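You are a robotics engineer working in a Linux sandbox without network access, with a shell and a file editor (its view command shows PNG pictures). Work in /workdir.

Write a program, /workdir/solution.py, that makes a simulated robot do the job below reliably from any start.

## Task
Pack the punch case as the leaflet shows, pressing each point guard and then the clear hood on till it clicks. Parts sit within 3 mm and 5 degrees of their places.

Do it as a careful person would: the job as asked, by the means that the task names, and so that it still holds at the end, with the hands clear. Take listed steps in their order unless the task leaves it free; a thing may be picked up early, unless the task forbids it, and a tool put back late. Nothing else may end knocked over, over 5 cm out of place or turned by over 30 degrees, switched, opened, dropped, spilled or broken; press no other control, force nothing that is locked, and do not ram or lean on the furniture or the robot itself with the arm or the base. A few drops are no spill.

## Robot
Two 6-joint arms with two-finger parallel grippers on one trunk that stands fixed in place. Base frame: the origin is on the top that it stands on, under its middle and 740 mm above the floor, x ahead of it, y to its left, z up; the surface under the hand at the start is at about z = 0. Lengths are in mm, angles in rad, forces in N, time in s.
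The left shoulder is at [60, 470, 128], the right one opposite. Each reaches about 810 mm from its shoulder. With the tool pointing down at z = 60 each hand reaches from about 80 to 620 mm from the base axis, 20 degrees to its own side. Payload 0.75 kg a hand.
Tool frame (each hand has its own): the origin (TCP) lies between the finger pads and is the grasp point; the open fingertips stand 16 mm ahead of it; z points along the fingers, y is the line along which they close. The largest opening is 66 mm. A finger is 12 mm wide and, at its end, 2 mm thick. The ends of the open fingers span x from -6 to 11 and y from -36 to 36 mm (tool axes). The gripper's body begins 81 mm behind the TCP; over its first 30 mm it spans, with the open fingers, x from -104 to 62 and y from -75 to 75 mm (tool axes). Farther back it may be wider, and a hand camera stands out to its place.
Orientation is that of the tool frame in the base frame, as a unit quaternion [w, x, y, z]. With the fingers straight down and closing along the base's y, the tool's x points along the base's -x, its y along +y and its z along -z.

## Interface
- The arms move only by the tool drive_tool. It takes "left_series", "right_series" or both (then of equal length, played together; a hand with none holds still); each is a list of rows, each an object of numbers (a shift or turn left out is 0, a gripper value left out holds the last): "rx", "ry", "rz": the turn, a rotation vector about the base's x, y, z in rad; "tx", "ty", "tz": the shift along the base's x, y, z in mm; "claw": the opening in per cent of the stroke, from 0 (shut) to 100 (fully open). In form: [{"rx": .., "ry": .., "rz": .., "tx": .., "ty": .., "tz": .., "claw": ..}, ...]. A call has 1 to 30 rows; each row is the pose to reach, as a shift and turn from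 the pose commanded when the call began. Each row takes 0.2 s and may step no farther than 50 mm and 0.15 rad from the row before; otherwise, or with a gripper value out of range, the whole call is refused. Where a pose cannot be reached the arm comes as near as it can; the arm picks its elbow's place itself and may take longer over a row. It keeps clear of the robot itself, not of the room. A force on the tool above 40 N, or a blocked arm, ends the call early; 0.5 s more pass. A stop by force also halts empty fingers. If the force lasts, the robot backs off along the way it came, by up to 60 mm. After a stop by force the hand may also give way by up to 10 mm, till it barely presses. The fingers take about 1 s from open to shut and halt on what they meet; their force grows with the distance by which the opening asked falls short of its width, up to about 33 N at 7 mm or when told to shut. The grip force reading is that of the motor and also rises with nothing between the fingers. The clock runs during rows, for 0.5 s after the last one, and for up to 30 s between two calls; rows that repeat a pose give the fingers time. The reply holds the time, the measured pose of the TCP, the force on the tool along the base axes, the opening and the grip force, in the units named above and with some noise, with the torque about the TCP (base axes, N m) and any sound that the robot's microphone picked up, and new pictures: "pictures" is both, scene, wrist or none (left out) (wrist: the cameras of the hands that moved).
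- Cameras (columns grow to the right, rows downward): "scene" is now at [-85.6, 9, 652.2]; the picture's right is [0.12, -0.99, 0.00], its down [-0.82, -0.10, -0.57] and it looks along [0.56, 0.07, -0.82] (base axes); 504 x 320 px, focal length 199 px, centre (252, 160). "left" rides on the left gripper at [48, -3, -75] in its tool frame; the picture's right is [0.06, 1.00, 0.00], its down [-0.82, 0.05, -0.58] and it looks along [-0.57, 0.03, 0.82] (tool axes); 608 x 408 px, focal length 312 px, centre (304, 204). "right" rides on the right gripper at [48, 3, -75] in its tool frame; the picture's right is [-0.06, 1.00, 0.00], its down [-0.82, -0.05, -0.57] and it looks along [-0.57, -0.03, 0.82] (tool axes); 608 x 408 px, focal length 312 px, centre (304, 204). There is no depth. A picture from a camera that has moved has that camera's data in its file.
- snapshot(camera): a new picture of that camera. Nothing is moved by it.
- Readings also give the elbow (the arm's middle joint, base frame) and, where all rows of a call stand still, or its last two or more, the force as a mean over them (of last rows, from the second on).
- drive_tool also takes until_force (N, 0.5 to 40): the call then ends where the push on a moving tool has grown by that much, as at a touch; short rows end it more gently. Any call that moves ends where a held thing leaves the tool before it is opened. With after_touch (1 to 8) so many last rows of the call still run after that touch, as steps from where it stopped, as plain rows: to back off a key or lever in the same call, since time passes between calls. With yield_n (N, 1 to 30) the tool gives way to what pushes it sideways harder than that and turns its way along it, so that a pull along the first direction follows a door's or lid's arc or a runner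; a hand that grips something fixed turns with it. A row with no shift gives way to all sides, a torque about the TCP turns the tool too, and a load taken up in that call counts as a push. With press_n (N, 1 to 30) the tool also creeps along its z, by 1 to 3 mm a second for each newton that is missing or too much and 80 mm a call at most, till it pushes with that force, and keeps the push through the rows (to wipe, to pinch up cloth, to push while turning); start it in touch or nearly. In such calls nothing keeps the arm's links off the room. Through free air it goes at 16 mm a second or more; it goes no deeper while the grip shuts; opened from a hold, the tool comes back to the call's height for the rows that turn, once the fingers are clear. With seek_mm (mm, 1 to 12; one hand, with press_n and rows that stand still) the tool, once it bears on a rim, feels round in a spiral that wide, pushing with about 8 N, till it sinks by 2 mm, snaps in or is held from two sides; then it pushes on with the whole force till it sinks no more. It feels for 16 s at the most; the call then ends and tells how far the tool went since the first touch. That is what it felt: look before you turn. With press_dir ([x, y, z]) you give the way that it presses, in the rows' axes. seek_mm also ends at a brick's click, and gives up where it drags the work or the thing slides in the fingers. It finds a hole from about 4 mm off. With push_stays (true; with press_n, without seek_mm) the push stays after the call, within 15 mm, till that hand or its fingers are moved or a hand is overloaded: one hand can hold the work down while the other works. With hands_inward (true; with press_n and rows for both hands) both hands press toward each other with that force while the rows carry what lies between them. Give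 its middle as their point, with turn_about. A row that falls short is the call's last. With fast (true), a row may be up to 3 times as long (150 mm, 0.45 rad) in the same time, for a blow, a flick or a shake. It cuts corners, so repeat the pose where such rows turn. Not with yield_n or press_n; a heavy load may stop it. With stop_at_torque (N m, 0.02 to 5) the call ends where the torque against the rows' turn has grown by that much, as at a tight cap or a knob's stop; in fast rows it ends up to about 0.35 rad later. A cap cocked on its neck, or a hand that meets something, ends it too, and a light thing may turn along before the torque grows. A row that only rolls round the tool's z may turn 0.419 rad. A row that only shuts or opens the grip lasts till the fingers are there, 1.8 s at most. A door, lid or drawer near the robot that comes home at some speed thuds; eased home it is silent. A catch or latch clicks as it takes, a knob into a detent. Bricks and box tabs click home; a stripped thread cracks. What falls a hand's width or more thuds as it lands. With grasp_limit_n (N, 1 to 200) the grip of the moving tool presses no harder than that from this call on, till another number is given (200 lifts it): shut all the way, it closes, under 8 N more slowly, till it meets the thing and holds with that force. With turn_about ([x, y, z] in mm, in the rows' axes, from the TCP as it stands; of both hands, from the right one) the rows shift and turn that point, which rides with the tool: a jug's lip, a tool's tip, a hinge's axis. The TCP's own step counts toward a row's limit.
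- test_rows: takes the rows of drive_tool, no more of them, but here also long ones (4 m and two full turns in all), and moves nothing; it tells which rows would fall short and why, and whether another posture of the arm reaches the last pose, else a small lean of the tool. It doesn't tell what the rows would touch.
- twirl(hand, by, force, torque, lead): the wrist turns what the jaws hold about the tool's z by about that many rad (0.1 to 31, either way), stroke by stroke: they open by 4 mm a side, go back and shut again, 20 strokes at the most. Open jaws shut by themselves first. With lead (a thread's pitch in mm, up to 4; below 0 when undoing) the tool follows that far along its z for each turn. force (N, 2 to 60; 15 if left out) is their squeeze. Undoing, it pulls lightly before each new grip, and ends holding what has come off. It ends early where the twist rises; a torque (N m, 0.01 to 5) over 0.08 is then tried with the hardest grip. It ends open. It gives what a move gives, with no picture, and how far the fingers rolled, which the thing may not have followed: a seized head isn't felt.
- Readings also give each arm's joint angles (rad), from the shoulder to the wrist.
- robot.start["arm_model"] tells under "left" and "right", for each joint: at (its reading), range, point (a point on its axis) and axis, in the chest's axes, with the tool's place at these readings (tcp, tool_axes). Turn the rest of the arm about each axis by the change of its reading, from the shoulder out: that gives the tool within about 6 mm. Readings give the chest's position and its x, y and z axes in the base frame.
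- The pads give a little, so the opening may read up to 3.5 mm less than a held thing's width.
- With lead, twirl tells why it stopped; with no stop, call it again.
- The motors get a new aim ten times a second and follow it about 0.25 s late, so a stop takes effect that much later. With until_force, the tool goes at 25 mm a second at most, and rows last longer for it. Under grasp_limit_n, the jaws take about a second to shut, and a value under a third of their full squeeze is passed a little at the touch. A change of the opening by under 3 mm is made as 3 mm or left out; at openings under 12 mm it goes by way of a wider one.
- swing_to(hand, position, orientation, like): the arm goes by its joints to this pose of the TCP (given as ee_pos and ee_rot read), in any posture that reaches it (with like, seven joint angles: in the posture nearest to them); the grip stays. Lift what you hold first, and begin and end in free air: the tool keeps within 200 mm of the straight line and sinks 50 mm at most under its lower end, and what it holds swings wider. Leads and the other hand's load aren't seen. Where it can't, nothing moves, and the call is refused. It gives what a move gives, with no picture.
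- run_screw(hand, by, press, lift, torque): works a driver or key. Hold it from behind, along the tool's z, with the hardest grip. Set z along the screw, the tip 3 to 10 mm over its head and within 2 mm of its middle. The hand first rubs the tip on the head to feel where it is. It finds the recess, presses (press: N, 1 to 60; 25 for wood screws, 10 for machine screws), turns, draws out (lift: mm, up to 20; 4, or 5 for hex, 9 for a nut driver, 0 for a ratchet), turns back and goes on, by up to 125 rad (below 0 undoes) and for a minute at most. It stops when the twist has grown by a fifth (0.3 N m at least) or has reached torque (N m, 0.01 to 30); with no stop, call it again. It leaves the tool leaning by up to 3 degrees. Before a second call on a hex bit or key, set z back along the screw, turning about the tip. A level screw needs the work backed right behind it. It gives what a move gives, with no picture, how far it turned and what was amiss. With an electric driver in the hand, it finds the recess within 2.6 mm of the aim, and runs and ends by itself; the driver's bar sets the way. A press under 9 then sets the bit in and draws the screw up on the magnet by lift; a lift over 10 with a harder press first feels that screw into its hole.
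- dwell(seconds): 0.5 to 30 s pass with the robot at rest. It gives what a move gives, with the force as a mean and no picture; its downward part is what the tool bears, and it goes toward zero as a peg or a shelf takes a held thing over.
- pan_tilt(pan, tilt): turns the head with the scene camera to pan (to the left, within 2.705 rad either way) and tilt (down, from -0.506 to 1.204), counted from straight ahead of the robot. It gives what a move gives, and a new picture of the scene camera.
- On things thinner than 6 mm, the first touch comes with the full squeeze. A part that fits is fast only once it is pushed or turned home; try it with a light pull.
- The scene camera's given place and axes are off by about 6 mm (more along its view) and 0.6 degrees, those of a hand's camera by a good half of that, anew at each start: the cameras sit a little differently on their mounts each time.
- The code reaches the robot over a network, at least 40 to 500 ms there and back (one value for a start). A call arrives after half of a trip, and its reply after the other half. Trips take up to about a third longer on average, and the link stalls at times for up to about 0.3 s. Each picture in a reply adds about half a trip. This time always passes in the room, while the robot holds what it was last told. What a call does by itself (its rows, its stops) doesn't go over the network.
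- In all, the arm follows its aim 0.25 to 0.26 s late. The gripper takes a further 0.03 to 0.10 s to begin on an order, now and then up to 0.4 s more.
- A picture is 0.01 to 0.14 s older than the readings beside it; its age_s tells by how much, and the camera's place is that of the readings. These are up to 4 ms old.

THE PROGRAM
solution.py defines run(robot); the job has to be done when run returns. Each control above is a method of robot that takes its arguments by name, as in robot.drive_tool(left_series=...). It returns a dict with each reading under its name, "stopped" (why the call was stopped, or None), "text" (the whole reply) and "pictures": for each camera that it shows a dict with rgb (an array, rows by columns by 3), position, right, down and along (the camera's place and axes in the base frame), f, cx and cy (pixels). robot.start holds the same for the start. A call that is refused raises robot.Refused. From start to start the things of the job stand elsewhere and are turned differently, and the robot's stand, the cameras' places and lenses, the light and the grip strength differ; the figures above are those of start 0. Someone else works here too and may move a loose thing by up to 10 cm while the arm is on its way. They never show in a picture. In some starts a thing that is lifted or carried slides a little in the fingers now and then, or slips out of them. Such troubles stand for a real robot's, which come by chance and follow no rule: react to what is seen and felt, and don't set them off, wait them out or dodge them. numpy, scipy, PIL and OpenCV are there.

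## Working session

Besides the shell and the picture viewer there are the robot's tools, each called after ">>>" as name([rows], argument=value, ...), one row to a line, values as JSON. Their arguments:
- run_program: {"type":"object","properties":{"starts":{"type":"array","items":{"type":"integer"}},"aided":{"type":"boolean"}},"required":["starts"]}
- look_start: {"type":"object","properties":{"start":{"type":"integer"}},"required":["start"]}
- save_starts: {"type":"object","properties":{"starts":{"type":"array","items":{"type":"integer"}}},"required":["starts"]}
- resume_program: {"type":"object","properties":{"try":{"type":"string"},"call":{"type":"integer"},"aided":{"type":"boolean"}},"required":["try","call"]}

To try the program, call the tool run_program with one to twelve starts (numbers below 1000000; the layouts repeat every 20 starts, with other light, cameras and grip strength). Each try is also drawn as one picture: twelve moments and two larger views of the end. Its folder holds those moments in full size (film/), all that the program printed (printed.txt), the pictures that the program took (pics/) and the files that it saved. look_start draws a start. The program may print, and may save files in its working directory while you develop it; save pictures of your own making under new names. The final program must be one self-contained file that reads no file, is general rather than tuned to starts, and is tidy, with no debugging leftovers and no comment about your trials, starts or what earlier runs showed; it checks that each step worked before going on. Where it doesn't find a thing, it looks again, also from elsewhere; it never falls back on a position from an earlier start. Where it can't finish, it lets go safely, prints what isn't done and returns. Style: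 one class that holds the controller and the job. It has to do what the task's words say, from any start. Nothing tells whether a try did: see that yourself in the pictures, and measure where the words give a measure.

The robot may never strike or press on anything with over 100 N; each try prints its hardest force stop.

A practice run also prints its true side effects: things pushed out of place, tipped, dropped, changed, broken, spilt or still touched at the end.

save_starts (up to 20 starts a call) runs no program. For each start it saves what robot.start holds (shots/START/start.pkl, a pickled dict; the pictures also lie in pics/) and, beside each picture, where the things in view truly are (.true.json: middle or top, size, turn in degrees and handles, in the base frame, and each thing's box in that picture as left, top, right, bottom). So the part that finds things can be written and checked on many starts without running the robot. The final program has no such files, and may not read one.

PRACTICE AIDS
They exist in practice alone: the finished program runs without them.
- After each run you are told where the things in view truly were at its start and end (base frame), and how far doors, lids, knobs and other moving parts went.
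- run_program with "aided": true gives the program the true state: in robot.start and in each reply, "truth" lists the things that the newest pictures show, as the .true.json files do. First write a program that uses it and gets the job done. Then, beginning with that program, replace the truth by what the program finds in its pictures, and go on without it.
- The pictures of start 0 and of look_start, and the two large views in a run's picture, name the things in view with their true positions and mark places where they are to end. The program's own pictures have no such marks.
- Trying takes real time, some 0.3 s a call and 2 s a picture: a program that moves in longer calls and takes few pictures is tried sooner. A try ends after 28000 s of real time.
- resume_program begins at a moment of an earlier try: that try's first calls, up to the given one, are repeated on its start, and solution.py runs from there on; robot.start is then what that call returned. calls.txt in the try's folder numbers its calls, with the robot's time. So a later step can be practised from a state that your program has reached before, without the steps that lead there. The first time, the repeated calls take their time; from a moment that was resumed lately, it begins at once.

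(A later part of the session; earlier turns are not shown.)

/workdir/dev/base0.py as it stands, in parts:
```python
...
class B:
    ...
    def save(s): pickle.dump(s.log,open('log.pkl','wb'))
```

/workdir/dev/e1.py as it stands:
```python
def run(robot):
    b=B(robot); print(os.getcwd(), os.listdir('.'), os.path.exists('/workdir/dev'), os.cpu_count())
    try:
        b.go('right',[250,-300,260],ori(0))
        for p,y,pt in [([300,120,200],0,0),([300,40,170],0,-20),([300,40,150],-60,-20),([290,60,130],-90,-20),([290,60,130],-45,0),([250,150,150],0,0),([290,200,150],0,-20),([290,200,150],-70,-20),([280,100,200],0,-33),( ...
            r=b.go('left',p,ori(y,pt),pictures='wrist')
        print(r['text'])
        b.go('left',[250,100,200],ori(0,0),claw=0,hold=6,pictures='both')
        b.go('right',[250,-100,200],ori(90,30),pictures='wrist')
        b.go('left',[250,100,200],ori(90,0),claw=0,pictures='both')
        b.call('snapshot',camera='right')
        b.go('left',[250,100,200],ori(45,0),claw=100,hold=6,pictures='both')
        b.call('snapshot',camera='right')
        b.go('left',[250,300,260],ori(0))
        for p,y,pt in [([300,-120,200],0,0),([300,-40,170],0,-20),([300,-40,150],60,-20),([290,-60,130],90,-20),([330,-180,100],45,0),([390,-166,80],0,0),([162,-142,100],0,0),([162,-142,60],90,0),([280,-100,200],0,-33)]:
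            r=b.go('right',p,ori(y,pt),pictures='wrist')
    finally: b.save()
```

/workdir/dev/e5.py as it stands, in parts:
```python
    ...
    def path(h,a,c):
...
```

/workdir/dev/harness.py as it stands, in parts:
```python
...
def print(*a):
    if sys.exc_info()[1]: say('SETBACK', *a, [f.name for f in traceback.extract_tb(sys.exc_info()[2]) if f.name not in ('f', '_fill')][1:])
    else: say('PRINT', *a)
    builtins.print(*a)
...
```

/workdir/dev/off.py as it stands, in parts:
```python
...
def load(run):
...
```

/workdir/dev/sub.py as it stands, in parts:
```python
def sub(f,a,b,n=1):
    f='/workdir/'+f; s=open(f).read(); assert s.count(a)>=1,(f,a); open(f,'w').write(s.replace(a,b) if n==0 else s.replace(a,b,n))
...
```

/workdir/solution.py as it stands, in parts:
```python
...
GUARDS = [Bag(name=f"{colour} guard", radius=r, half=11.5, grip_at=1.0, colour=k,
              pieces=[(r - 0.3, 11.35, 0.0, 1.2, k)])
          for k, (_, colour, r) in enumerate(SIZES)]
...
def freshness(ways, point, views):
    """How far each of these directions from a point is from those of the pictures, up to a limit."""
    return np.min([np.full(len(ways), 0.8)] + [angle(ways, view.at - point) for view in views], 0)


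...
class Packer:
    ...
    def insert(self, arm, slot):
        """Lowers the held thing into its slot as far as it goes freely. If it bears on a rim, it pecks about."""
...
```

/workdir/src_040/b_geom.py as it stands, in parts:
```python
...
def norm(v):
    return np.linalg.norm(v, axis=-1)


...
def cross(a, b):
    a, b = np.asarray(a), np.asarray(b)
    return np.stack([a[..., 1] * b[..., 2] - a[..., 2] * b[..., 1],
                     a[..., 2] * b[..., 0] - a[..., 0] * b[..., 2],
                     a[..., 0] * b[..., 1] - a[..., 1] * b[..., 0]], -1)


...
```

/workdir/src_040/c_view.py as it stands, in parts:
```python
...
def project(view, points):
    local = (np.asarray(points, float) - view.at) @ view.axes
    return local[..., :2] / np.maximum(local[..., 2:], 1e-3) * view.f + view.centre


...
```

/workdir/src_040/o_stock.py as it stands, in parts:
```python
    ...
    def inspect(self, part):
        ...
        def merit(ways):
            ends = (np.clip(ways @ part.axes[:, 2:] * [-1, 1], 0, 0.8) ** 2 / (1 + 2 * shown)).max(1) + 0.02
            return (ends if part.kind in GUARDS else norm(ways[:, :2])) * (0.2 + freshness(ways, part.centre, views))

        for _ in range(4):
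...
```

```bash
cd /workdir && cat > dev/t112.py <<'E'
from off import *
R=load('040_start107')
p=np.array([89,414,10.]);ax=np.array([.97,.25,0])
m=Image.new('RGB',(1216,816))
for i,k in enumerate((56,89,106,107)):
    v=R.shots[k];im=v.raw.copy()
    for s in (-35,35):
        u=project(v,p+s*ax);cv2.circle(im,tuple(int(x) for x in u),3,(255,0,255),1)
    m.paste(Image.fromarray(im),(608*(i%2),408*(i//2)))
    print(k,v.at,norm(v.at-p))
m.save('/workdir/v/m.png')
E
cd dev && python3 t112.py; sed -n 112,222p ../src/g_find.py; ../tr.sh 040_start107 0 31 | grep stock
```

```text
56 [-29.12 427.68 100.88] 149.6594191641201
89 [-49.61 389.24  56.57] 148.30804275950558
106 [133.71 283.71  55.59] 145.09752444970016
107 [103.59 414.72 130.51] 121.39588621614944
                votes -= way * np.clip(clearer - 0.02, -0.04, 0.04) * min(side.sum(), 200)
    return votes


def rest_poses(kind, spot, tilt):
    """Poses in which a part may rest at this tilt, with its first piece near the spot."""
    yaws = np.arange(0, 1 if tilt == 0 else 180 if tilt == 90 and kind not in PUNCHES else 360, 15) * DEG
    dx, dy, yaw = grid(*[np.arange(-15, 15.1, 3) if kind is CANISTER else np.arange(-7.5, 7.6, 2.5)] * 2, yaws)
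    axes = rot_z(yaw) @ rot_y(tilt * DEG)
    centres = np.c_[spot[0] + dx, spot[1] + dy, 0 * dx] - kind.pieces[0][2] * axes[..., 2] * [1, 1, 0]
    below = centres - (0 < tilt < 90) * kind.half * axes[..., 2]
    floor = ground(below, [BOARD] if kind in PUNCHES and tilt == 0 else FIXTURES)
    centres[:, 2] = floor + kind.half * np.cos(tilt * DEG) + kind.radius * np.sin(tilt * DEG)
    return centres, axes


def can_rest(kind, centres, axes, solids):
    """False for poses in which a part would cut into a solid, or lean on nothing."""
    along, points = skin_of(kind)[:, 2], centres[:, None] + skin_of(kind) @ back(axes)
    in_rack = (gap_to(RACK, centres - kind.half * axes[..., 2]) < 0) & (axes[:, 2, 2] > 0.95) & (kind in PUNCHES)
    gaps = np.min([gap_to(solid, points) + 99 * (in_rack[:, None] & (solid is RACK)) for solid in solids], 0)
    rise = axes[:, 2, 2:]
    held_up = np.where(along * rise >= 0, gaps, 99).min(1) < 4
    return (gaps.min(1) > -4) & (held_up | (np.abs(rise[:, 0]) > 0.97) | (np.abs(rise[:, 0]) < 0.2))


def identify(spot, options, views, solids):
    """The part, of these kinds at these tilts, that best explains the pictures near a spot; or None."""
    views, tries = views_of(spot, views, solids, 6), []
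    near = [solid for solid in solids if gap_to(solid, spot) < 90 or solid is TABLE]
    for kind, tilt in options if views else ():
        centres, axes = rest_poses(kind, spot, tilt)
        able = can_rest(kind, centres, axes, near)
        if not able.any():
            continue
        centres, axes, flat = centres[able], axes[able], tilt in (0, 90)
        scores = likeness(kind, centres, axes, views[:4])
        other_way = scores * (axes[:, :, 2] @ axes[scores.argmax(), :, 2] < 0.5)
        for some in (scores, other_way):
            if some.max() > max(0.15, 0.7 * scores.max()):
                part = new_thing(kind, centres[some.argmax()], axes[some.argmax()])
                spread = spread_of([0.4, 0.4, 10], [4, 4, 0.7]) if flat else spread_of(12, 4)
                fit_pose(part, views, spread, (4, 2.5, 1.5, 1), solids)
                if can_rest(kind, part.centre[None], part.axes[None], near)[0]:
                    part.support -= 0.06 * (not flat)
                    tries.append(part)
    return max((part for part in tries if part.support > 0.35), key=lambda part: part.support, default=None)


def rests(kinds, *tilts):
    return [(kind, tilt) for kind in kinds for tilt in tilts]


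# What to look for in each colour at each height over the ground, and at which tilts it may rest.
LAYERS = [(RED, 9, rests(GUARDS[:1], 0, 50, 90)), (GREEN, 11, rests(GUARDS[2:], 0, 50, 90)),
          (YELLOW, 55, rests(PUNCHES, 0)), (YELLOW, 10, rests(GUARDS[1:2], 0, 50, 90) + rests(PUNCHES, 90)),
          (WHITE, 20, rests([CANISTER], 0, 60, 90))]


def paint_out(views, thing):
    """Copies of the pictures in which a part's own pixels no longer count."""
    copies = [Bag(**{**vars(view), "clear": view.clear.copy()}) for view in views]
    for view in copies:
        if depth(view, thing.centre) > 60:
            points = outline(thing.kind, thing.centre, thing.axes, view.at)[0]
            cv2.fillConvexPoly(view.clear, cv2.convexHull(np.int32(np.rint(project(view, points)))), 0)
    return copies


def spots_of(colour, height, views, blockers):
    """The places at this height over the ground on whose colour the pictures agree."""
    x, y = np.arange(-300, 240, 3.0), np.arange(-460, 461, 3.0)
    points = np.stack(grid(x, y, [height]), -1)
    points[:, 2] += ground(points, [BOARD] if height > 50 else FIXTURES)
    votes = np.array([shares(balanced(view, project(view, points)))[:, colour] for view in views])
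    some = (votes > 0.5).any(0)
    gaps = np.min([gap_to(solid, points[some]) for solid in blockers if solid is not RACK], 0)
    some[some] = gaps > (7 if colour == WHITE else 3)
    if colour == WHITE:
        some &= votes.sum(0) > 0.4 * sum(in_sight(view, project(view, points)) for view in views)
    seen = np.array([visible(view, points[some], blockers) for view in views])
    agree = np.zeros(len(points), np.float32)
    agree[some] = (votes[:, some] * seen).sum(0) / (seen.sum(0) + 0.4)
    agree = agree.reshape(len(x), len(y))
    agree = cv2.GaussianBlur(agree, (0, 0), 2.0 if colour == WHITE else 0.9) - 0.5 * cv2.GaussianBlur(agree, (0, 0), 7)
    return [points[i * len(y) + j] for i, j in summits(agree, 0.27, 5)[:14]]


def find_parts(views, solids):
    """The parts that the pictures show among the solids that are known."""
    def taken(point, things):
        return any(gap_to(solid, point) < 3 for thing in things for solid in solids_of(thing))

    sure, doubtful = [], []
    for colour, height, options in LAYERS:
        blockers = solids + [solid for thing in sure for solid in solids_of(thing)]
        for spot in spots_of(colour, height, views, blockers):
            part = None if taken(spot, sure) else identify(spot, options, views, blockers)
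            if part:
                (sure if part.support > 0.65 else doubtful).append(part)
    found = []
    for part in sorted(sure + doubtful, key=lambda part: -part.support * part.sought ** 0.2):
        support, blockers = part.support, solids + [solid for thing in found for solid in solids_of(thing)]
        fit_pose(part, views_of(part.centre, views, solids, 6), spread_of(0.3, 0.3), (1,), blockers)
        part.support = min(support, part.support)
        least = 0.6 if gap_to(BLOCK, part.centre) < 13 else 0.5 if part.kind is CANISTER else 0.38
        if part.support > least and not taken(part.centre, found):
            found.append(part)
            views = paint_out(views, part)
    return found

31 stock leaflet [266. 0. 136.] [0.5 -0. 0.9] 0.86
31 stock hood [134. 118. 36.] [1. -0.1 -0.] 0.96
31 stock yellow guard [-53. -193. 21.] [-0.5 0.9 0.] 0.93
31 stock green guard [65. -62. 23.] [-0. 0. 1.] 0.88
31 stock green guard [10. -260. 24.] [-0. 0. 1.] 0.92
31 stock red guard [-104. -268. 19.] [0.9 0.5 0.] 0.90
31 stock red guard [-135. 44. 7.] [1. 0.3 0.] 0.86
31 stock small punch [26. 205. 47.] [-0. -0. 1.] 0.86
31 stock medium punch [26. 157. 47.] [0. -0. 1.] 0.84
31 stock large punch [62. 203. 47.] [0. -0. 1.] 0.80
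31 stock small punch [-26. 157. 47.] [0. -0. 1.] 0.84
31 stock large punch [27. 336. 10.] [-0. 1. -0.] 0.73
31 stock canister [134. -73. 36.] [0. -0. 1.] 0.76
31 stock yellow guard [179. -123. 9.] [-0.1 1. -0.] 0.82
31 stock medium punch [-26. 253. 47.] [0. 0. 1.] 0.57
```

View /workdir/v/m.png

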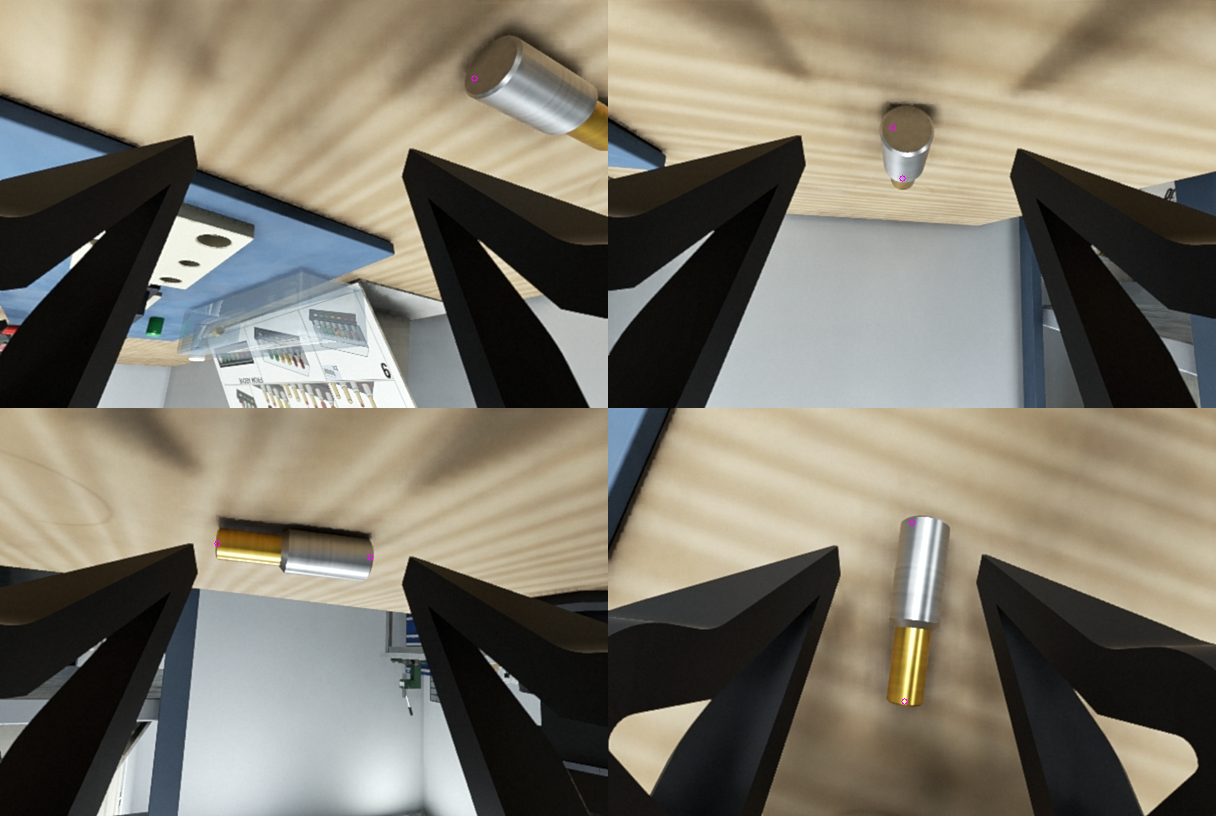

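```bash
cd /workdir && sed -n 1,20p src/b_geom.py && python3 - <<'E'
import sys; sys.path.insert(0,'/workdir/dev')
from sub import sub
sub('src/o_stock.py',"""            return (ends if part.kind in GUARDS else norm(ways[:, :2])) * (0.2 + freshness(ways, part.centre, views))
""","""            across = norm(cross(ways, part.axes[:, 2]))
            return (ends if part.kind in GUARDS else across) * (0.2 + freshness(ways, part.centre, views))
""")
E
cat src/n_look.py; ./build.sh && python3 dev/unused.py; awk 'length>120' solution.py; wc solution.py
```

```text
# ---------------------------------------------------------------- geometry

def norm(v):
    return np.linalg.norm(v, axis=-1)


def unit(v):
    v = np.asarray(v, float)
    return v / np.maximum(norm(v)[..., None], 1e-12)


def cross(a, b):
    a, b = np.asarray(a), np.asarray(b)
    return np.stack([a[..., 1] * b[..., 2] - a[..., 2] * b[..., 1],
                     a[..., 2] * b[..., 0] - a[..., 0] * b[..., 2],
                     a[..., 0] * b[..., 1] - a[..., 1] * b[..., 0]], -1)


def turn(vector):
    # ------------------------------------------------------------ looking

    def find_world(self):
        """Parks both arms and finds the board with the scene camera."""
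        for arm in self.arms:
            self.follow(arm, paced(arm.hand, arm.q, PARKED), opening=STROKE)
            self.renew_aim(arm)
        for pan, tilt in ((0, 1.05), (0.25, 0.9), (-0.25, 0.9), (0, 1.2)):
            world = locate_world(new_view(self.robot.pan_tilt(pan=pan, tilt=tilt)["pictures"]["scene"]))
            if world:
                self.world.origin, self.world.axes = world.origin, world.axes
                return
        raise RuntimeError("the board is not to be seen")

    def view_from(self, arm):
        """The hand's picture in the last reply, located in the world."""
        view, other = new_view(self.reply["pictures"][arm.hand]), self.other(arm)
        view.arm, view.q, view.opening = arm, arm.q, arm.opening
        view.clear = finger_mask(arm, arm.opening)
        view.blockers = robot_stand(self.world) + arm_solids(true_arm(other, other.q), other.opening)
        things = [self.hood, *self.packed.values(), *(self.in_hand(some) for some in self.arms if some.held)]
        view.screens = [solid for thing in filter(None, things) for solid in solids_of(thing)]
        sight = sight_of(arm, view)
        view.rings = ring_mask(view)
        if sight:
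            arm.sights.append(sight)
            recalibrate(arm)
            colour = board_colour(view)
            if colour is not None:
                arm.board_colours.append(colour)
                arm.gain = np.float32(BOARD_COLOUR / np.median(arm.board_colours, 0))
        return view

    def picture(self, arm):
        self.grip(arm, None, pictures="wrist")
        return self.view_from(arm)

    def lookouts(self, arm, targets, distances, margin):
        """Postures, with their camera poses, from which the hand's camera has one of the targets in view."""
        pick, count = self.random.uniform, 12000
        axes = tool_axes(pick(-np.pi, np.pi, count), pick(-1.1, 0.9, count))
        sights = axes @ rot_y(-pick(0.35, 0.85, count))
        at = targets[self.random.integers(len(targets), size=count)] - pick(*distances, count)[:, None] * sights[..., 2]
        q = joints_for(arm, at - axes @ arm.lens_at, axes)
        able = np.flatnonzero(joint_room(q) > 0.05)
        able = able[self.room(arm, q[able], self.balls(arm, STROKE)) > margin][:300]
        clear = finger_mask(arm, STROKE)
        return q[able], [Bag(**{**vars(arm.lens), "at": a, "axes": b, "clear": clear})
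                         for a, b in zip(at[able], axes[able] @ arm.lens_axes)]

    def look_from(self, arm, q, corners=None):
        self.travel(arm, q, 22, STROKE, "wrist", corners)
        return self.view_from(arm)

    def vantages(self, arm, thing, points, distances, merit, margin):
        """Postures from which the camera shows these points of a thing, with the worth of each."""
        q, lenses = self.lookouts(arm, points.mean(0)[None], distances, margin)
        if not lenses:
            return []
        eyes = np.array([lens.at for lens in lenses])
        hidden = np.any([hides(solid, eyes[:, None], points) for solid in self.solids(arm, thing)], 0)
        shown = (np.array([in_sight(lens, project(lens, points)) for lens in lenses]) & ~hidden).mean(1)
        anchors = np.array([min(in_sight(lens, project(lens, FIXED_EDGES[0][::4])).sum() / 30, 1) for lens in lenses])
        worth = shown ** 2 * merit(unit(eyes - thing.centre)) * 200 / norm(eyes - thing.centre)
        worth *= (1 + 0.3 * anchors) / (1 + 0.06 * np.abs(q - arm.q).max(1))
        return [(worth[k], arm, q[k]) for k in np.argsort(-worth)[:4]]

    def look_at(self, arms, thing, distances, merit, margin=22, points=None):
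        """A picture of the thing, from the direction of most merit that one of these arms can get to; or None."""
        points = skin(thing) if points is None else points
        options = [option for arm in arms for option in self.vantages(arm, thing, points, distances, merit, margin)]
        for search in (False, True):
            for worth, arm, q in sorted(options, key=lambda option: -option[0])[:2 if search else None]:
                corners = worth > 0.01 and self.route(arm, q, 22, STROKE, search)
                if corners:
                    return self.look_from(arm, q, corners)
        return None

    def look_round(self, thing, views):
        """Adds a picture of the thing from a new side. The hood shows best from high up, against the board."""
        distances, steep = ((230, 340), 3) if thing.kind is HOOD else ((160, 260), 0)
        views += filter(None, [self.look_at(self.arms, thing, distances, lambda ways: (1.3 * ways[:, 2]) ** steep
                                            * norm(ways[:, :2]) * (0.1 + freshness(ways, thing.centre, views)))])

    def survey(self, arm, count):
        """Takes pictures of the arm's side of the table, each from where it adds the most."""
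        cells = np.stack(grid(np.arange(-280, 200, 30.0), np.arange(-440, 441, 30.0), [15.0]), -1)
        worth = np.where(gap_to(BOARD, cells) < 100, 1.0, 0.4) * (cells[:, 1] * SIDE[arm.hand] < 60)
        pick = self.random.uniform
        targets = np.c_[pick(-170, 170, 1500), -SIDE[arm.hand] * pick(-20, 360, 1500), np.full(1500, 15)]
        q, lenses = self.lookouts(arm, targets, (250, 330), 38)
        axes, screens = np.array([lens.axes for lens in lenses]), solids_of(self.hood) if self.hood else []

        def shown(view):
            return visible(view, cells, screens) * np.clip((330 / norm(cells - view.at)) ** 3, 0, 1)

        shows = np.array([shown(lens) for lens in lenses])
        anchored = np.array([visible(lens, HOLES).sum() >= 5 and visible(lens, FIXED_EDGES[0]).sum() > 300
                             for lens in lenses])
        for _ in range(count):
            score = shows @ (worth * 0.45 ** sum((shown(view) for view in self.views), np.zeros(len(cells))))
            for view in self.views:
                score *= np.clip(norm(turn_of(axes @ view.axes.T)) / 0.9, 0.1 if view.arm is arm else 1, 1)
            score *= np.where(anchored | (len(arm.sights) >= 5), 1, 0.01) / (1 + 0.08 * np.abs(q - arm.q).max(1))
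            self.views.append(self.look_from(arm, q[score.argmax()]))
        if len(arm.sights) < 4:
            raise RuntimeError(f"the {arm.hand} hand's camera does not find the board")
        views = [view for view in self.views if view.arm is arm]
        for view in views:
            view.clear = finger_mask(arm, view.opening)
        if len(arm.sights) <= len(views):
            arm.sights = list(filter(None, (sight_of(arm, view) for view in views)))
            recalibrate(arm)

2447 solution.py
unused local take_stock place
unused local take_stock place
unused global _
unused global _
undefined set()
  2447  16600 129973 solution.py
```

```bash
cd /workdir && rm -rf src_041 && cp -r src src_041 && sed -n 1,20p solution.py && tail -8 solution.py && grep -n -i -E "trial|start [0-9]|earlier run|debug|TODO|open\(|pickle|truth" solution.py; md5sum solution.py
```

```text
"""Packs the punch case: six punches, six point guards, the canister, then the clear hood.

Lengths are in mm. The world frame lies on the table under the middle of the case's foot,
x away from the robot, y along the row of holes, z up. Both arms are calibrated against the
board and the foot from their own pictures, and every part is measured again just before it
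is taken, while it is held, and after it is let go.
"""
from types import SimpleNamespace as Bag

import cv2
import numpy as np
from scipy.spatial.transform import Rotation

HANDS = ("left", "right")
UP = np.array([0.0, 0.0, 1.0])
DEG = np.pi / 180


# ---------------------------------------------------------------- geometry

        for arm in self.arms:
            self.attempt(self.park, arm)
        missing = [slot.kind.name for index, slot in enumerate(SLOTS) if index not in self.done]
        print("not done: " + ", ".join(missing) if missing else "the case is packed")


def run(robot):
    Packer(robot).pack()
f1df14d2801a584fd9020ddddb5ad356  solution.py
```

>>> run_program(starts=[120,121,122,123,124,125,126,127,128,129,130,131])

```text
start 120: the program ran to its end; ended at 2062 s after 587 calls; force stops 0; side effects: none; picture: runs/041_start120/film.png
truly, at the start (base frame, mm): small order punch middle [264.0, 167.0, 48.0], turned -90.0 degrees; small order punch middle [316.0, 215.0, 48.0], turned -90.0 degrees; medium order punch middle [264.0, 263.0, 48.0], turned -90.0 degrees; medium order punch middle [316.0, 167.0, 48.0], turned -90.0 degrees; large order punch middle [407.0, 166.0, 47.0], turned 115.0 degrees; large order punch middle [393.0, 242.0, 47.0], turned -75.0 degrees; silica gel canister middle [463.0, -103.0, 20.0], turned -157.0 degrees; red point guard middle [192.0, 88.0, 19.0], turned -177.0 degrees; red point guard middle [154.0, -38.0, 7.0], turned 150.0 degrees; yellow point guard middle [162.0, -142.0, 8.0], turned -9.0 degrees; yellow point guard middle [398.0, -166.0, 20.0], turned -96.0 degrees; green point guard middle [324.0, -263.0, 24.0], turned -16.0 degrees; green point guard middle [328.0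, -179.0, 24.0], turned 23.0 degrees; clear case hood middle [395.0, 10.0, 53.0], turned -90.0 degrees; case foot middle [290.0, 10.0, 27.0], turned -90.0 degrees; punch case board middle [310.0, 10.0, 11.0], turned -90.0 degrees
truly, at the end (base frame, mm): small order punch middle [290.0, 68.0, 55.0], turned -118.0 degrees; small order punch middle [289.0, 97.0, 55.0], turned -78.0 degrees; medium order punch middle [289.0, 10.0, 55.0], turned -126.0 degrees; medium order punch middle [289.0, 39.0, 55.0], turned -98.0 degrees; large order punch middle [289.0, -19.0, 55.0], turned -111.0 degrees; silica gel canister middle [289.0, -77.0, 44.0], turned -55.0 degrees; red point guard middle [289.0, 97.0, 83.0], turned 180.0 degrees; red point guard middle [290.0, 68.0, 83.0], turned 33.0 degrees; yellow point guard middle [289.0, 10.0, 83.0], turned -81.0 degrees; yellow point guard middle [289.0, 39.0, 83.0], turned 164.0 degrees; green point guard middle [289.0, -19.0, 83.0], turned -5.0 degrees; green point guard middle [290.0, -48.0, 83.0], turned 43.0 degrees; clear case hood middle [290.0, 10.0, 60.0], turned -90.0 degrees; cloth middle [226.0, -670.0, 21.0], its own corners [[136.0, -755.0, 10.0], [136.0, -649.0, 7.0], [304.0, -665.0, 1.0], [238.0, -773.0, 6.0]], 23% lying open
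the case is packed

start 121: the program ran to its end; ended at 2369 s after 628 calls; force stops 0; side effects: none; picture: runs/041_start121/film.png
truly, at the start (base frame, mm): small order punch middle [164.0, 167.0, 48.0], turned -90.0 degrees; small order punch middle [216.0, 215.0, 48.0], turned -90.0 degrees; medium order punch middle [164.0, 263.0, 48.0], turned -90.0 degrees; medium order punch middle [216.0, 167.0, 48.0], turned -90.0 degrees; large order punch middle [338.0, 183.0, 47.0], turned -38.0 degrees; large order punch middle [231.0, 292.0, 47.0], turned -93.0 degrees; silica gel canister middle [335.0, -147.0, 36.0], turned -65.0 degrees; red point guard middle [129.0, 138.0, 19.0], turned 15.0 degrees; red point guard middle [93.0, -342.0, 7.0], turned -101.0 degrees; yellow point guard middle [99.0, -210.0, 20.0], turned 152.0 degrees; yellow point guard middle [217.0, -164.0, 20.0], turned 17.0 degrees; green point guard middle [249.0, -272.0, 24.0], turned 18.0 degrees; green point guard middle [286.0, -125.0, 24.0], turned 107.0 degrees; clear case hood middle [295.0, 10.0, 53.0], turned -90.0 degrees; punch case leaflet middle [468.0, -6.0, 133.0], turned -90.0 degrees; case foot middle [190.0, 10.0, 27.0], turned -90.0 degrees
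truly, at the end (base frame, mm): small order punch middle [190.0, 68.0, 55.0], turned -80.0 degrees; medium order punch middle [190.0, 11.0, 55.0], turned -102.0 degrees; medium order punch middle [190.0, 40.0, 55.0], turned -101.0 degrees; large order punch middle [190.0, -19.0, 55.0], turned -63.0 degrees; silica gel canister middle [190.0, -77.0, 44.0], turned -8.0 degrees; red point guard middle [190.0, 98.0, 83.0], turned 48.0 degrees; red point guard middle [190.0, 68.0, 83.0], turned -111.0 degrees; yellow point guard middle [190.0, 11.0, 83.0], turned -69.0 degrees; yellow point guard middle [190.0, 40.0, 83.0], turned -73.0 degrees; green point guard middle [190.0, -19.0, 83.0], turned 60.0 degrees; green point guard middle [190.0, -48.0, 83.0], turned 100.0 degrees; clear case hood middle [190.0, 10.0, 60.0], turned -90.0 degrees; cloth middle [126.0, -670.0, 21.0], its own corners [[36.0, -755.0, 10.0], [36.0, -649.0, 7.0], [204.0, -665.0, 1.0], [138.0, -773.0, 6.0]], 23% lying open
the case is packed

start 122: the program ran to its end; ended at 2186 s after 684 calls; force stops 0; side effects: none; picture: runs/041_start122/film.png
truly, at the start (base frame, mm): small order punch middle [264.0, 167.0, 48.0], turned -90.0 degrees; small order punch middle [316.0, 215.0, 48.0], turned -90.0 degrees; medium order punch middle [264.0, 263.0, 48.0], turned -90.0 degrees; medium order punch middle [316.0, 167.0, 48.0], turned -90.0 degrees; large order punch middle [406.0, 221.0, 47.0], turned 109.0 degrees; large order punch middle [375.0, 285.0, 47.0], turned -121.0 degrees; silica gel canister middle [429.0, -177.0, 36.0], turned 142.0 degrees; red point guard middle [252.0, -297.0, 7.0], turned -55.0 degrees; red point guard middle [195.0, -177.0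, 19.0], turned -167.0 degrees; yellow point guard middle [207.0, 73.0, 20.0], turned -78.0 degrees; yellow point guard middle [357.0, -201.0, 20.0], turned 136.0 degrees; green point guard middle [362.0, -255.0, 24.0], turned -56.0 degrees; green point guard middle [344.0, -61.0, 24.0], turned -105.0 degrees; clear case hood middle [395.0, 10.0, 53.0], turned -90.0 degrees; case foot middle [290.0, 10.0, 27.0], turned -90.0 degrees; punch case board middle [310.0, 10.0, 11.0], turned -90.0 degrees
truly, at the end (base frame, mm): small order punch middle [290.0, 69.0, 55.0], turned -70.0 degrees; small order punch middle [290.0, 98.0, 55.0], turned -79.0 degrees; medium order punch middle [290.0, 10.0, 55.0], turned -112.0 degrees; medium order punch middle [290.0, 40.0, 55.0], turned -99.0 degrees; large order punch middle [290.0, -18.0, 55.0], turned -163.0 degrees; silica gel canister middle [290.0, -77.0, 44.0], turned -176.0 degrees; red point guard middle [290.0, 69.0, 83.0], turned 32.0 degrees; red point guard middle [290.0, 98.0, 83.0], turned -90.0 degrees; yellow point guard middle [290.0, 40.0, 83.0], turned 66.0 degrees; yellow point guard middle [290.0, 10.0, 83.0], turned -78.0 degrees; green point guard middle [290.0, -18.0, 83.0], turned -30.0 degrees; green point guard middle [290.0, -48.0, 83.0], turned 28.0 degrees; clear case hood middle [290.0, 10.0, 60.0], turned -90.0 degrees; cloth middle [226.0, -670.0, 21.0], its own corners [[136.0, -755.0, 10.0], [136.0, -649.0, 7.0], [304.0, -665.0, 1.0], [238.0, -773.0, 6.0]], 23% lying open
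the case is packed

start 123: the program ran to its end; ended at 2481 s after 686 calls; force stops 0; side effects: none; picture: runs/041_start123/film.png
truly, at the start (base frame, mm): small order punch middle [264.0, 217.0, 48.0], turned -90.0 degrees; small order punch middle [316.0, 265.0, 48.0], turned -90.0 degrees; medium order punch middle [264.0, 313.0, 48.0], turned -90.0 degrees; medium order punch middle [316.0, 217.0, 48.0], turned -90.0 degrees; large order punch middle [375.0, 214.0, 47.0], turned -51.0 degrees; large order punch middle [358.0, 331.0, 47.0], turned 100.0 degrees; silica gel canister middle [463.0, -76.0, 20.0], turned 108.0 degrees; yellow point guard middle [208.0, -239.0, 8.0], turned 0.0 degrees; yellow point guard middle [458.0, 84.0, 8.0], turned -67.0 degrees; green point guard middle [412.0, -247.0, 10.0], turned 1.0 degrees; green point guard middle [431.0, -132.0, 24.0], turned 48.0 degrees; clear case hood middle [395.0, 60.0, 53.0], turned -90.0 degrees; case foot middle [290.0, 60.0, 27.0], turned -90.0 degrees; punch case board middle [310.0, 60.0, 11.0], turned -90.0 degrees; punch case leaflet middle [575.0, 60.0, 133.0], turned -90.0 degrees
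truly, at the end (base frame, mm): small order punch middle [290.0, 148.0, 55.0], turned -118.0 degrees; small order punch middle [290.0, 119.0, 55.0], turned -77.0 degrees; medium order punch middle [290.0, 61.0, 55.0], turned -114.0 degrees; medium order punch middle [290.0, 90.0, 55.0], turned -95.0 degrees; large order punch middle [290.0, 32.0, 55.0], turned -42.0 degrees; large order punch middle [290.0, 3.0, 55.0], turned 57.0 degrees; silica gel canister middle [290.0, -27.0, 44.0], turned -123.0 degrees; red point guard middle [290.0, 119.0, 83.0], turned 121.0 degrees; red point guard middle [290.0, 148.0, 83.0], turned 49.0 degrees; yellow point guard middle [290.0, 90.0, 83.0], turned -68.0 degrees; yellow point guard middle [290.0, 61.0, 83.0], turned -148.0 degrees; green point guard middle [290.0, 32.0, 83.0], turned -162.0 degrees; green point guard middle [290.0, 3.0, 83.0], turned 79.0 degrees; clear case hood middle [290.0, 61.0, 60.0], turned -90.0 degrees; cloth middle [226.0, -620.0, 21.0], its own corners [[136.0, -705.0, 10.0], [136.0, -599.0, 7.0], [304.0, -615.0, 1.0], [238.0, -723.0, 6.0]], 23% lying open
setback: no yellow guard is to be seen
the case is packed

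start 124: the program ran to its end; ended at 2692 s after 793 calls; force stops 0; side effects: none; picture: runs/041_start124/film.png
truly, at the start (base frame, mm): small order punch middle [164.0, 167.0, 48.0], turned -90.0 degrees; small order punch middle [216.0, 215.0, 48.0], turned -90.0 degrees; medium order punch middle [164.0, 263.0, 48.0], turned -90.0 degrees; medium order punch middle [216.0, 167.0, 48.0], turned -90.0 degrees; large order punch middle [353.0, 141.0, 35.0], turned 158.0 degrees; large order punch middle [250.0, 269.0, 47.0], turned 111.0 degrees; silica gel canister middle [224.0, -188.0, 36.0], turned 58.0 degrees; red point guard middle [52.0, -116.0, 7.0], turned 93.0 degrees; red point guard middle [91.0, -45.0, 19.0], turned -10.0 degrees; yellow point guard middle [98.0, -200.0, 20.0], turned -108.0 degrees; yellow point guard middle [265.0, -155.0, 20.0], turned -12.0 degrees; green point guard middle [329.0, -227.0, 24.0], turned 81.0 degrees; green point guard middle [171.0, -203.0, 24.0], turned 95.0 degrees; clear case hood middle [295.0, 10.0, 53.0], turned -90.0 degrees; punch case leaflet middle [475.0, 10.0, 133.0], turned -90.0 degrees; case foot middle [190.0, 10.0, 27.0], turned -90.0 degrees
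truly, at the end (base frame, mm): small order punch middle [190.0, 98.0, 55.0], turned -81.0 degrees; small order punch middle [190.0, 69.0, 55.0], turned -103.0 degrees; medium order punch middle [190.0, 40.0, 55.0], turned -102.0 degrees; medium order punch middle [190.0, 11.0, 55.0], turned -111.0 degrees; large order punch middle [190.0, -19.0, 55.0], turned -159.0 degrees; large order punch middle [190.0, -48.0, 55.0], turned 81.0 degrees; silica gel canister middle [190.0, -76.0, 44.0], turned 83.0 degrees; red point guard middle [190.0, 69.0, 83.0], turned 110.0 degrees; red point guard middle [190.0, 98.0, 83.0], turned 128.0 degrees; yellow point guard middle [190.0, 40.0, 83.0], turned 72.0 degrees; yellow point guard middle [190.0, 11.0, 83.0], turned -71.0 degrees; green point guard middle [190.0, -19.0, 83.0], turned 114.0 degrees; green point guard middle [190.0, -48.0, 83.0], turned 126.0 degrees; clear case hood middle [190.0, 11.0, 60.0], turned -90.0 degrees; cloth middle [126.0, -670.0, 21.0], its own corners [[36.0, -755.0, 10.0], [36.0, -649.0, 7.0], [204.0, -665.0, 1.0], [138.0, -773.0, 6.0]], 23% lying open
setback: the small punch slid through the fingers
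setback: the red guard does not go in
the case is packed

start 125: the program ran to its end; ended at 2484 s after 724 calls; force stops 0; side effects: none; picture: runs/041_start125/film.png
truly, at the start (base frame, mm): small order punch middle [264.0, 167.0, 48.0], turned -90.0 degrees; small order punch middle [316.0, 215.0, 48.0], turned -90.0 degrees; medium order punch middle [264.0, 263.0, 48.0], turned -90.0 degrees; medium order punch middle [316.0, 167.0, 48.0], turned -90.0 degrees; large order punch middle [264.0, 215.0, 48.0], turned -90.0 degrees; large order punch middle [272.0, 345.0, 10.0], turned 178.0 degrees; silica gel canister middle [463.0, -195.0, 20.0], turned 23.0 degrees; red point guard middle [229.0, -104.0, 19.0], turned 65.0 degrees; red point guard middle [210.0, 100.0, 19.0], turned 81.0 degrees; yellow point guard middle [154.0, -39.0, 8.0], turned -37.0 degrees; yellow point guard middle [323.0, -184.0, 20.0], turned 164.0 degrees; green point guard middle [337.0, -298.0, 10.0], turned 174.0 degrees; green point guard middle [280.0, -212.0, 24.0], turned -17.0 degrees; clear case hood middle [412.0, 34.0, 38.0], turned 94.0 degrees; case foot middle [290.0, 10.0, 27.0], turned -90.0 degrees; punch case board middle [310.0, 10.0, 11.0], turned -90.0 degrees
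truly, at the end (base frame, mm): small order punch middle [290.0, 97.0, 55.0], turned -60.0 degrees; small order punch middle [290.0, 67.0, 55.0], turned -59.0 degrees; medium order punch middle [290.0, 10.0, 55.0], turned -118.0 degrees; medium order punch middle [290.0, 39.0, 55.0], turned -98.0 degrees; silica gel canister middle [289.0, -78.0, 44.0], turned 122.0 degrees; red point guard middle [290.0, 67.0, 83.0], turned 101.0 degrees; red point guard middle [290.0, 97.0, 83.0], turned 162.0 degrees; yellow point guard middle [290.0, 10.0, 83.0], turned -85.0 degrees; yellow point guard middle [290.0, 39.0, 83.0], turned -169.0 degrees; green point guard middle [290.0, -49.0, 83.0], turned -35.0 degrees; green point guard middle [290.0, -19.0, 83.0], turned 3.0 degrees; clear case hood middle [290.0, 10.0, 60.0], turned 90.0 degrees; cloth middle [226.0, -670.0, 21.0], its own corners [[136.0, -755.0, 10.0], [136.0, -649.0, 7.0], [304.0, -665.0, 1.0], [238.0, -773.0, 6.0]], 23% lying open
the case is packed

start 126: the program ran to its end; ended at 2235 s after 599 calls; force stops 0; side effects: none; picture: runs/041_start126/film.png
truly, at the start (base frame, mm): small order punch middle [164.0, 117.0, 48.0], turned -90.0 degrees; small order punch middle [216.0, 165.0, 48.0], turned -90.0 degrees; medium order punch middle [164.0, 213.0, 48.0], turned -90.0 degrees; medium order punch middle [216.0, 117.0, 48.0], turned -90.0 degrees; large order punch middle [328.0, 4.0, 47.0], turned -50.0 degrees; large order punch middle [200.0, 260.0, 35.0], turned 119.0 degrees; silica gel canister middle [321.0, -63.0, 36.0], turned 162.0 degrees; red point guard middle [54.0, -89.0, 7.0], turned -100.0 degrees; red point guard middle [102.0, -146.0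, 19.0], turned 162.0 degrees; yellow point guard middle [57.0, -130.0, 8.0], turned -136.0 degrees; yellow point guard middle [263.0, -143.0, 20.0], turned -153.0 degrees; green point guard middle [234.0, -321.0, 24.0], turned 101.0 degrees; green point guard middle [261.0, 11.0, 24.0], turned 12.0 degrees; clear case hood middle [323.0, 178.0, 38.0], turned 93.0 degrees; case foot middle [190.0, -40.0, 27.0], turned -90.0 degrees; punch case leaflet middle [475.0, -40.0, 133.0], turned -90.0 degrees
truly, at the end (base frame, mm): small order punch middle [190.0, 47.0, 55.0], turned -81.0 degrees; small order punch middle [191.0, 18.0, 55.0], turned -89.0 degrees; medium order punch middle [191.0, -40.0, 55.0], turned -83.0 degrees; medium order punch middle [190.0, -11.0, 55.0], turned -101.0 degrees; silica gel canister middle [190.0, -127.0, 44.0], turned -174.0 degrees; red point guard middle [191.0, 18.0, 83.0], turned -11.0 degrees; red point guard middle [190.0, 47.0, 83.0], turned -5.0 degrees; yellow point guard middle [191.0, -40.0, 83.0], turned -99.0 degrees; yellow point guard middle [190.0, -11.0, 83.0], turned -32.0 degrees; green point guard middle [190.0, -69.0, 83.0], turned 129.0 degrees; green point guard middle [190.0, -98.0, 83.0], turned -47.0 degrees; clear case hood middle [190.0, -40.0, 60.0], turned 90.0 degrees; cloth middle [126.0, -720.0, 21.0], its own corners [[36.0, -805.0, 10.0], [36.0, -699.0, 7.0], [204.0, -715.0, 1.0], [138.0, -823.0, 6.0]], 23% lying open
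the case is packed

start 127: the program ran to its end; ended at 2105 s after 620 calls; force stops 0; side effects: none; picture: runs/041_start127/film.png
truly, at the start (base frame, mm): small order punch middle [264.0, 167.0, 48.0], turned -90.0 degrees; small order punch middle [316.0, 215.0, 48.0], turned -90.0 degrees; medium order punch middle [264.0, 263.0, 48.0], turned -90.0 degrees; medium order punch middle [316.0, 167.0, 48.0], turned -90.0 degrees; large order punch middle [352.0, 213.0, 47.0], turned 127.0 degrees; large order punch middle [317.0, 346.0, 10.0], turned -179.0 degrees; silica gel canister middle [424.0, -63.0, 36.0], turned -109.0 degrees; red point guard middle [155.0, 54.0, 7.0], turned -165.0 degrees; red point guard middle [186.0, -258.0, 19.0], turned 120.0 degrees; yellow point guard middle [237.0, -183.0, 20.0], turned -150.0 degrees; yellow point guard middle [469.0, -113.0, 8.0], turned 8.0 degrees; green point guard middle [300.0, -250.0, 24.0], turned -90.0 degrees; green point guard middle [355.0, -52.0, 24.0], turned 43.0 degrees; clear case hood middle [423.0, 128.0, 38.0], turned -98.0 degrees; case foot middle [290.0, 10.0, 27.0], turned -90.0 degrees; punch case board middle [310.0, 10.0, 11.0], turned -90.0 degrees
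truly, at the end (base frame, mm): small order punch middle [289.0, 97.0, 55.0], turned -118.0 degrees; small order punch middle [290.0, 68.0, 55.0], turned -137.0 degrees; medium order punch middle [289.0, 10.0, 55.0], turned -115.0 degrees; medium order punch middle [289.0, 39.0, 55.0], turned -98.0 degrees; large order punch middle [290.0, -19.0, 55.0], turned 1.0 degrees; silica gel canister middle [290.0, -77.0, 44.0], turned -89.0 degrees; red point guard middle [290.0, 68.0, 83.0], turned 178.0 degrees; red point guard middle [289.0, 97.0, 83.0], turned -160.0 degrees; yellow point guard middle [289.0, 39.0, 83.0], turned -67.0 degrees; yellow point guard middle [289.0, 10.0, 83.0], turned 173.0 degrees; green point guard middle [290.0, -19.0, 83.0], turned -103.0 degrees; green point guard middle [289.0, -48.0, 83.0], turned 83.0 degrees; clear case hood middle [290.0, 10.0, 60.0], turned -90.0 degrees; cloth middle [226.0, -670.0, 21.0], its own corners [[136.0, -755.0, 10.0], [136.0, -649.0, 7.0], [304.0, -665.0, 1.0], [238.0, -773.0, 6.0]], 23% lying open
the case is packed

start 128: the program ran to its end; ended at 2225 s after 648 calls; force stops 0; side effects: none; picture: runs/041_start128/film.png
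truly, at the start (base frame, mm): small order punch middle [264.0, 167.0, 48.0], turned -90.0 degrees; small order punch middle [316.0, 215.0, 48.0], turned -90.0 degrees; medium order punch middle [264.0, 263.0, 48.0], turned -90.0 degrees; medium order punch middle [316.0, 167.0, 48.0], turned -90.0 degrees; large order punch middle [377.0, 197.0, 47.0], turned 74.0 degrees; large order punch middle [269.0, 341.0, 10.0], turned -178.0 degrees; silica gel canister middle [436.0, 143.0, 36.0], turned -97.0 degrees; red point guard middle [162.0, -143.0, 7.0], turned 44.0 degrees; red point guard middle [188.0, -28.0, 19.0], turned 119.0 degrees; yellow point guard middle [221.0, 17.0, 20.0], turned -145.0 degrees; yellow point guard middle [346.0, -49.0, 20.0], turned -109.0 degrees; green point guard middle [383.0, -233.0, 24.0], turned 77.0 degrees; green point guard middle [293.0, -207.0, 24.0], turned 105.0 degrees; clear case hood middle [395.0, 10.0, 53.0], turned -90.0 degrees; case foot middle [290.0, 10.0, 27.0], turned -90.0 degrees; punch case board middle [310.0, 10.0, 11.0], turned -90.0 degrees
truly, at the end (base frame, mm): small order punch middle [290.0, 98.0, 55.0], turned -70.0 degrees; small order punch middle [290.0, 69.0, 55.0], turned -80.0 degrees; medium order punch middle [290.0, 10.0, 55.0], turned -97.0 degrees; medium order punch middle [290.0, 40.0, 55.0], turned -99.0 degrees; large order punch middle [290.0, -18.0, 55.0], turned 44.0 degrees; large order punch middle [290.0, -47.0, 55.0], turned -27.0 degrees; silica gel canister middle [290.0, -77.0, 44.0], turned -115.0 degrees; red point guard middle [290.0, 69.0, 83.0], turned 106.0 degrees; red point guard middle [290.0, 98.0, 83.0], turned 142.0 degrees; yellow point guard middle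 [290.0, 40.0, 83.0], turned 96.0 degrees; yellow point guard middle [290.0, 10.0, 83.0], turned -107.0 degrees; green point guard middle [290.0, -18.0, 83.0], turned 107.0 degrees; green point guard middle [290.0, -47.0, 83.0], turned 124.0 degrees; clear case hood middle [290.0, 11.0, 60.0], turned -90.0 degrees; cloth middle [226.0, -670.0, 21.0], its own corners [[136.0, -755.0, 10.0], [136.0, -649.0, 7.0], [304.0, -665.0, 1.0], [238.0, -773.0, 6.0]], 23% lying open
the case is packed

start 129: the program ran to its end; ended at 2519 s after 701 calls; force stops 0; side effects: none; picture: runs/041_start129/film.png
truly, at the start (base frame, mm): small order punch middle [164.0, 167.0, 48.0], turned -90.0 degrees; small order punch middle [216.0, 215.0, 48.0], turned -90.0 degrees; medium order punch middle [164.0, 263.0, 48.0], turned -90.0 degrees; medium order punch middle [216.0, 167.0, 48.0], turned -90.0 degrees; large order punch middle [164.0, 215.0, 48.0], turned -90.0 degrees; large order punch middle [223.0, 292.0, 47.0], turned 135.0 degrees; silica gel canister middle [192.0, -202.0, 36.0], turned -122.0 degrees; red point guard middle [108.0, -155.0, 19.0], turned 75.0 degrees; red point guard middle [84.0, 38.0, 19.0], turned 85.0 degrees; yellow point guard middle [136.0, -19.0, 20.0], turned 7.0 degrees; yellow point guard middle [370.0, -125.0, 13.0], turned 23.0 degrees; green point guard middle [158.0, -148.0, 24.0], turned -15.0 degrees; green point guard middle [254.0, -125.0, 24.0], turned 70.0 degrees; clear case hood middle [279.0, 88.0, 38.0], turned -92.0 degrees; punch case leaflet middle [475.0, 10.0, 133.0], turned -90.0 degrees; case foot middle [190.0, 10.0, 27.0], turned -90.0 degrees
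truly, at the end (base frame, mm): small order punch middle [190.0, 98.0, 55.0], turned -79.0 degrees; small order punch middle [190.0, 68.0, 55.0], turned 120.0 degrees; medium order punch middle [190.0, 11.0, 55.0], turned -79.0 degrees; medium order punch middle [189.0, 39.0, 55.0], turned 19.0 degrees; large order punch middle [190.0, -19.0, 55.0], turned -89.0 degrees; large order punch middle [190.0, -47.0, 55.0], turned 105.0 degrees; silica gel canister middle [189.0, -77.0, 44.0], turned -104.0 degrees; red point guard middle [190.0, 98.0, 83.0], turned 138.0 degrees; red point guard middle [190.0, 68.0, 83.0], turned 79.0 degrees; yellow point guard middle [189.0, 39.0, 83.0], turned -92.0 degrees; yellow point guard middle [190.0, 11.0, 83.0], turned 76.0 degrees; green point guard middle [190.0, -19.0, 83.0], turned -12.0 degrees; green point guard middle [190.0, -47.0, 83.0], turned 80.0 degrees; clear case hood middle [190.0, 10.0, 60.0], turned -90.0 degrees; cloth middle [126.0, -670.0, 21.0], its own corners [[36.0, -755.0, 10.0], [36.0, -649.0, 7.0], [204.0, -665.0, 1.0], [138.0, -773.0, 6.0]], 23% lying open
the case is packed

start 130: the program ran to its end; ended at 2340 s after 651 calls; force stops 0; side effects: none; picture: runs/041_start130/film.png
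truly, at the start (base frame, mm): small order punch middle [264.0, 117.0, 48.0], turned -90.0 degrees; small order punch middle [316.0, 165.0, 48.0], turned -90.0 degrees; medium order punch middle [264.0, 213.0, 48.0], turned -90.0 degrees; medium order punch middle [316.0, 117.0, 48.0], turned -90.0 degrees; large order punch middle [397.0, 149.0, 47.0], turned -34.0 degrees; large order punch middle [250.0, 293.0, 10.0], turned -1.0 degrees; silica gel canister middle [427.0, -254.0, 36.0], turned 70.0 degrees; red point guard middle [195.0, 114.0, 19.0], turned 150.0 degrees; red point guard middle [215.0, -212.0, 19.0], turned 97.0 degrees; yellow point guard middle [159.0, -226.0, 8.0], turned -109.0 degrees; yellow point guard middle [346.0, -54.0, 20.0], turned 142.0 degrees; green point guard middle [322.0, -302.0, 24.0], turned -11.0 degrees; green point guard middle [439.0, -180.0, 24.0], turned -74.0 degrees; clear case hood middle [395.0, -40.0, 53.0], turned -90.0 degrees; case foot middle [290.0, -40.0, 27.0], turned -90.0 degrees; punch case board middle [310.0, -40.0, 11.0], turned -90.0 degrees
truly, at the end (base frame, mm): small order punch middle [289.0, 47.0, 55.0], turned -70.0 degrees; small order punch middle [289.0, 18.0, 55.0], turned -78.0 degrees; medium order punch middle [290.0, -40.0, 55.0], turned -109.0 degrees; medium order punch middle [290.0, -11.0, 55.0], turned -109.0 degrees; large order punch middle [290.0, -69.0, 55.0], turned -94.0 degrees; large order punch middle [289.0, -98.0, 55.0], turned -133.0 degrees; silica gel canister middle [290.0, -127.0, 44.0], turned 115.0 degrees; red point guard middle [289.0, 47.0, 83.0], turned 123.0 degrees; red point guard middle [289.0, 18.0, 83.0], turned 170.0 degrees; yellow point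 guard middle [290.0, -11.0, 83.0], turned -74.0 degrees; yellow point guard middle [290.0, -40.0, 83.0], turned -66.0 degrees; green point guard middle [289.0, -98.0, 83.0], turned 29.0 degrees; green point guard middle [290.0, -69.0, 83.0], turned -46.0 degrees; clear case hood middle [289.0, -40.0, 60.0], turned 90.0 degrees; cloth middle [226.0, -720.0, 21.0], its own corners [[136.0, -805.0, 10.0], [136.0, -699.0, 7.0], [304.0, -715.0, 1.0], [238.0, -823.0, 6.0]], 23% lying open
the case is packed

start 131: the program ran to its end; ended at 2478 s after 716 calls; force stops 0; side effects: none; picture: runs/041_start131/film.png
truly, at the start (base frame, mm): small order punch middle [264.0, 167.0, 48.0], turned -90.0 degrees; small order punch middle [316.0, 215.0, 48.0], turned -90.0 degrees; medium order punch middle [264.0, 263.0, 48.0], turned -90.0 degrees; medium order punch middle [316.0, 167.0, 48.0], turned -90.0 degrees; large order punch middle [439.0, 178.0, 47.0], turned -80.0 degrees; large order punch middle [267.0, 351.0, 10.0], turned -180.0 degrees; silica gel canister middle [424.0, -129.0, 36.0], turned -143.0 degrees; red point guard middle [207.0, 77.0, 19.0], turned 168.0 degrees; red point guard middle [157.0, -267.0, 7.0], turned -148.0 degrees; yellow point guard middle [235.0, -41.0, 20.0], turned 161.0 degrees; yellow point guard middle [400.0, -19.0, 20.0], turned -139.0 degrees; green point guard middle [456.0, -282.0, 10.0], turned -113.0 degrees; green point guard middle [306.0, -200.0, 24.0], turned -178.0 degrees; clear case hood middle [377.0, 117.0, 38.0], turned -91.0 degrees; case foot middle [290.0, 10.0, 27.0], turned -90.0 degrees; punch case board middle [310.0, 10.0, 11.0], turned -90.0 degrees
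truly, at the end (base frame, mm): small order punch middle [289.0, 69.0, 55.0], turned -138.0 degrees; medium order punch middle [289.0, 10.0, 55.0], turned -123.0 degrees; medium order punch middle [289.0, 40.0, 55.0], turned 29.0 degrees; large order punch middle [290.0, -48.0, 55.0], turned 30.0 degrees; large order punch middle [290.0, -18.0, 55.0], turned -106.0 degrees; silica gel canister middle [289.0, -76.0, 44.0], turned -112.0 degrees; red point guard middle [289.0, 98.0, 83.0], turned -158.0 degrees; red point guard middle [289.0, 69.0, 83.0], turned -166.0 degrees; yellow point guard middle [289.0, 10.0, 83.0], turned -66.0 degrees; yellow point guard middle [289.0, 40.0, 83.0], turned -94.0 degrees; green point guard middle [290.0, -48.0, 83.0], turned 99.0 degrees; green point guard middle [290.0, -18.0, 83.0], turned -159.0 degrees; clear case hood middle [289.0, 11.0, 60.0], turned -90.0 degrees; cloth middle [226.0, -670.0, 21.0], its own corners [[136.0, -755.0, 10.0], [136.0, -649.0, 7.0], [304.0, -665.0, 1.0], [238.0, -773.0, 6.0]], 23% lying open
setback: the red guard is not where it was
the case is packed
```

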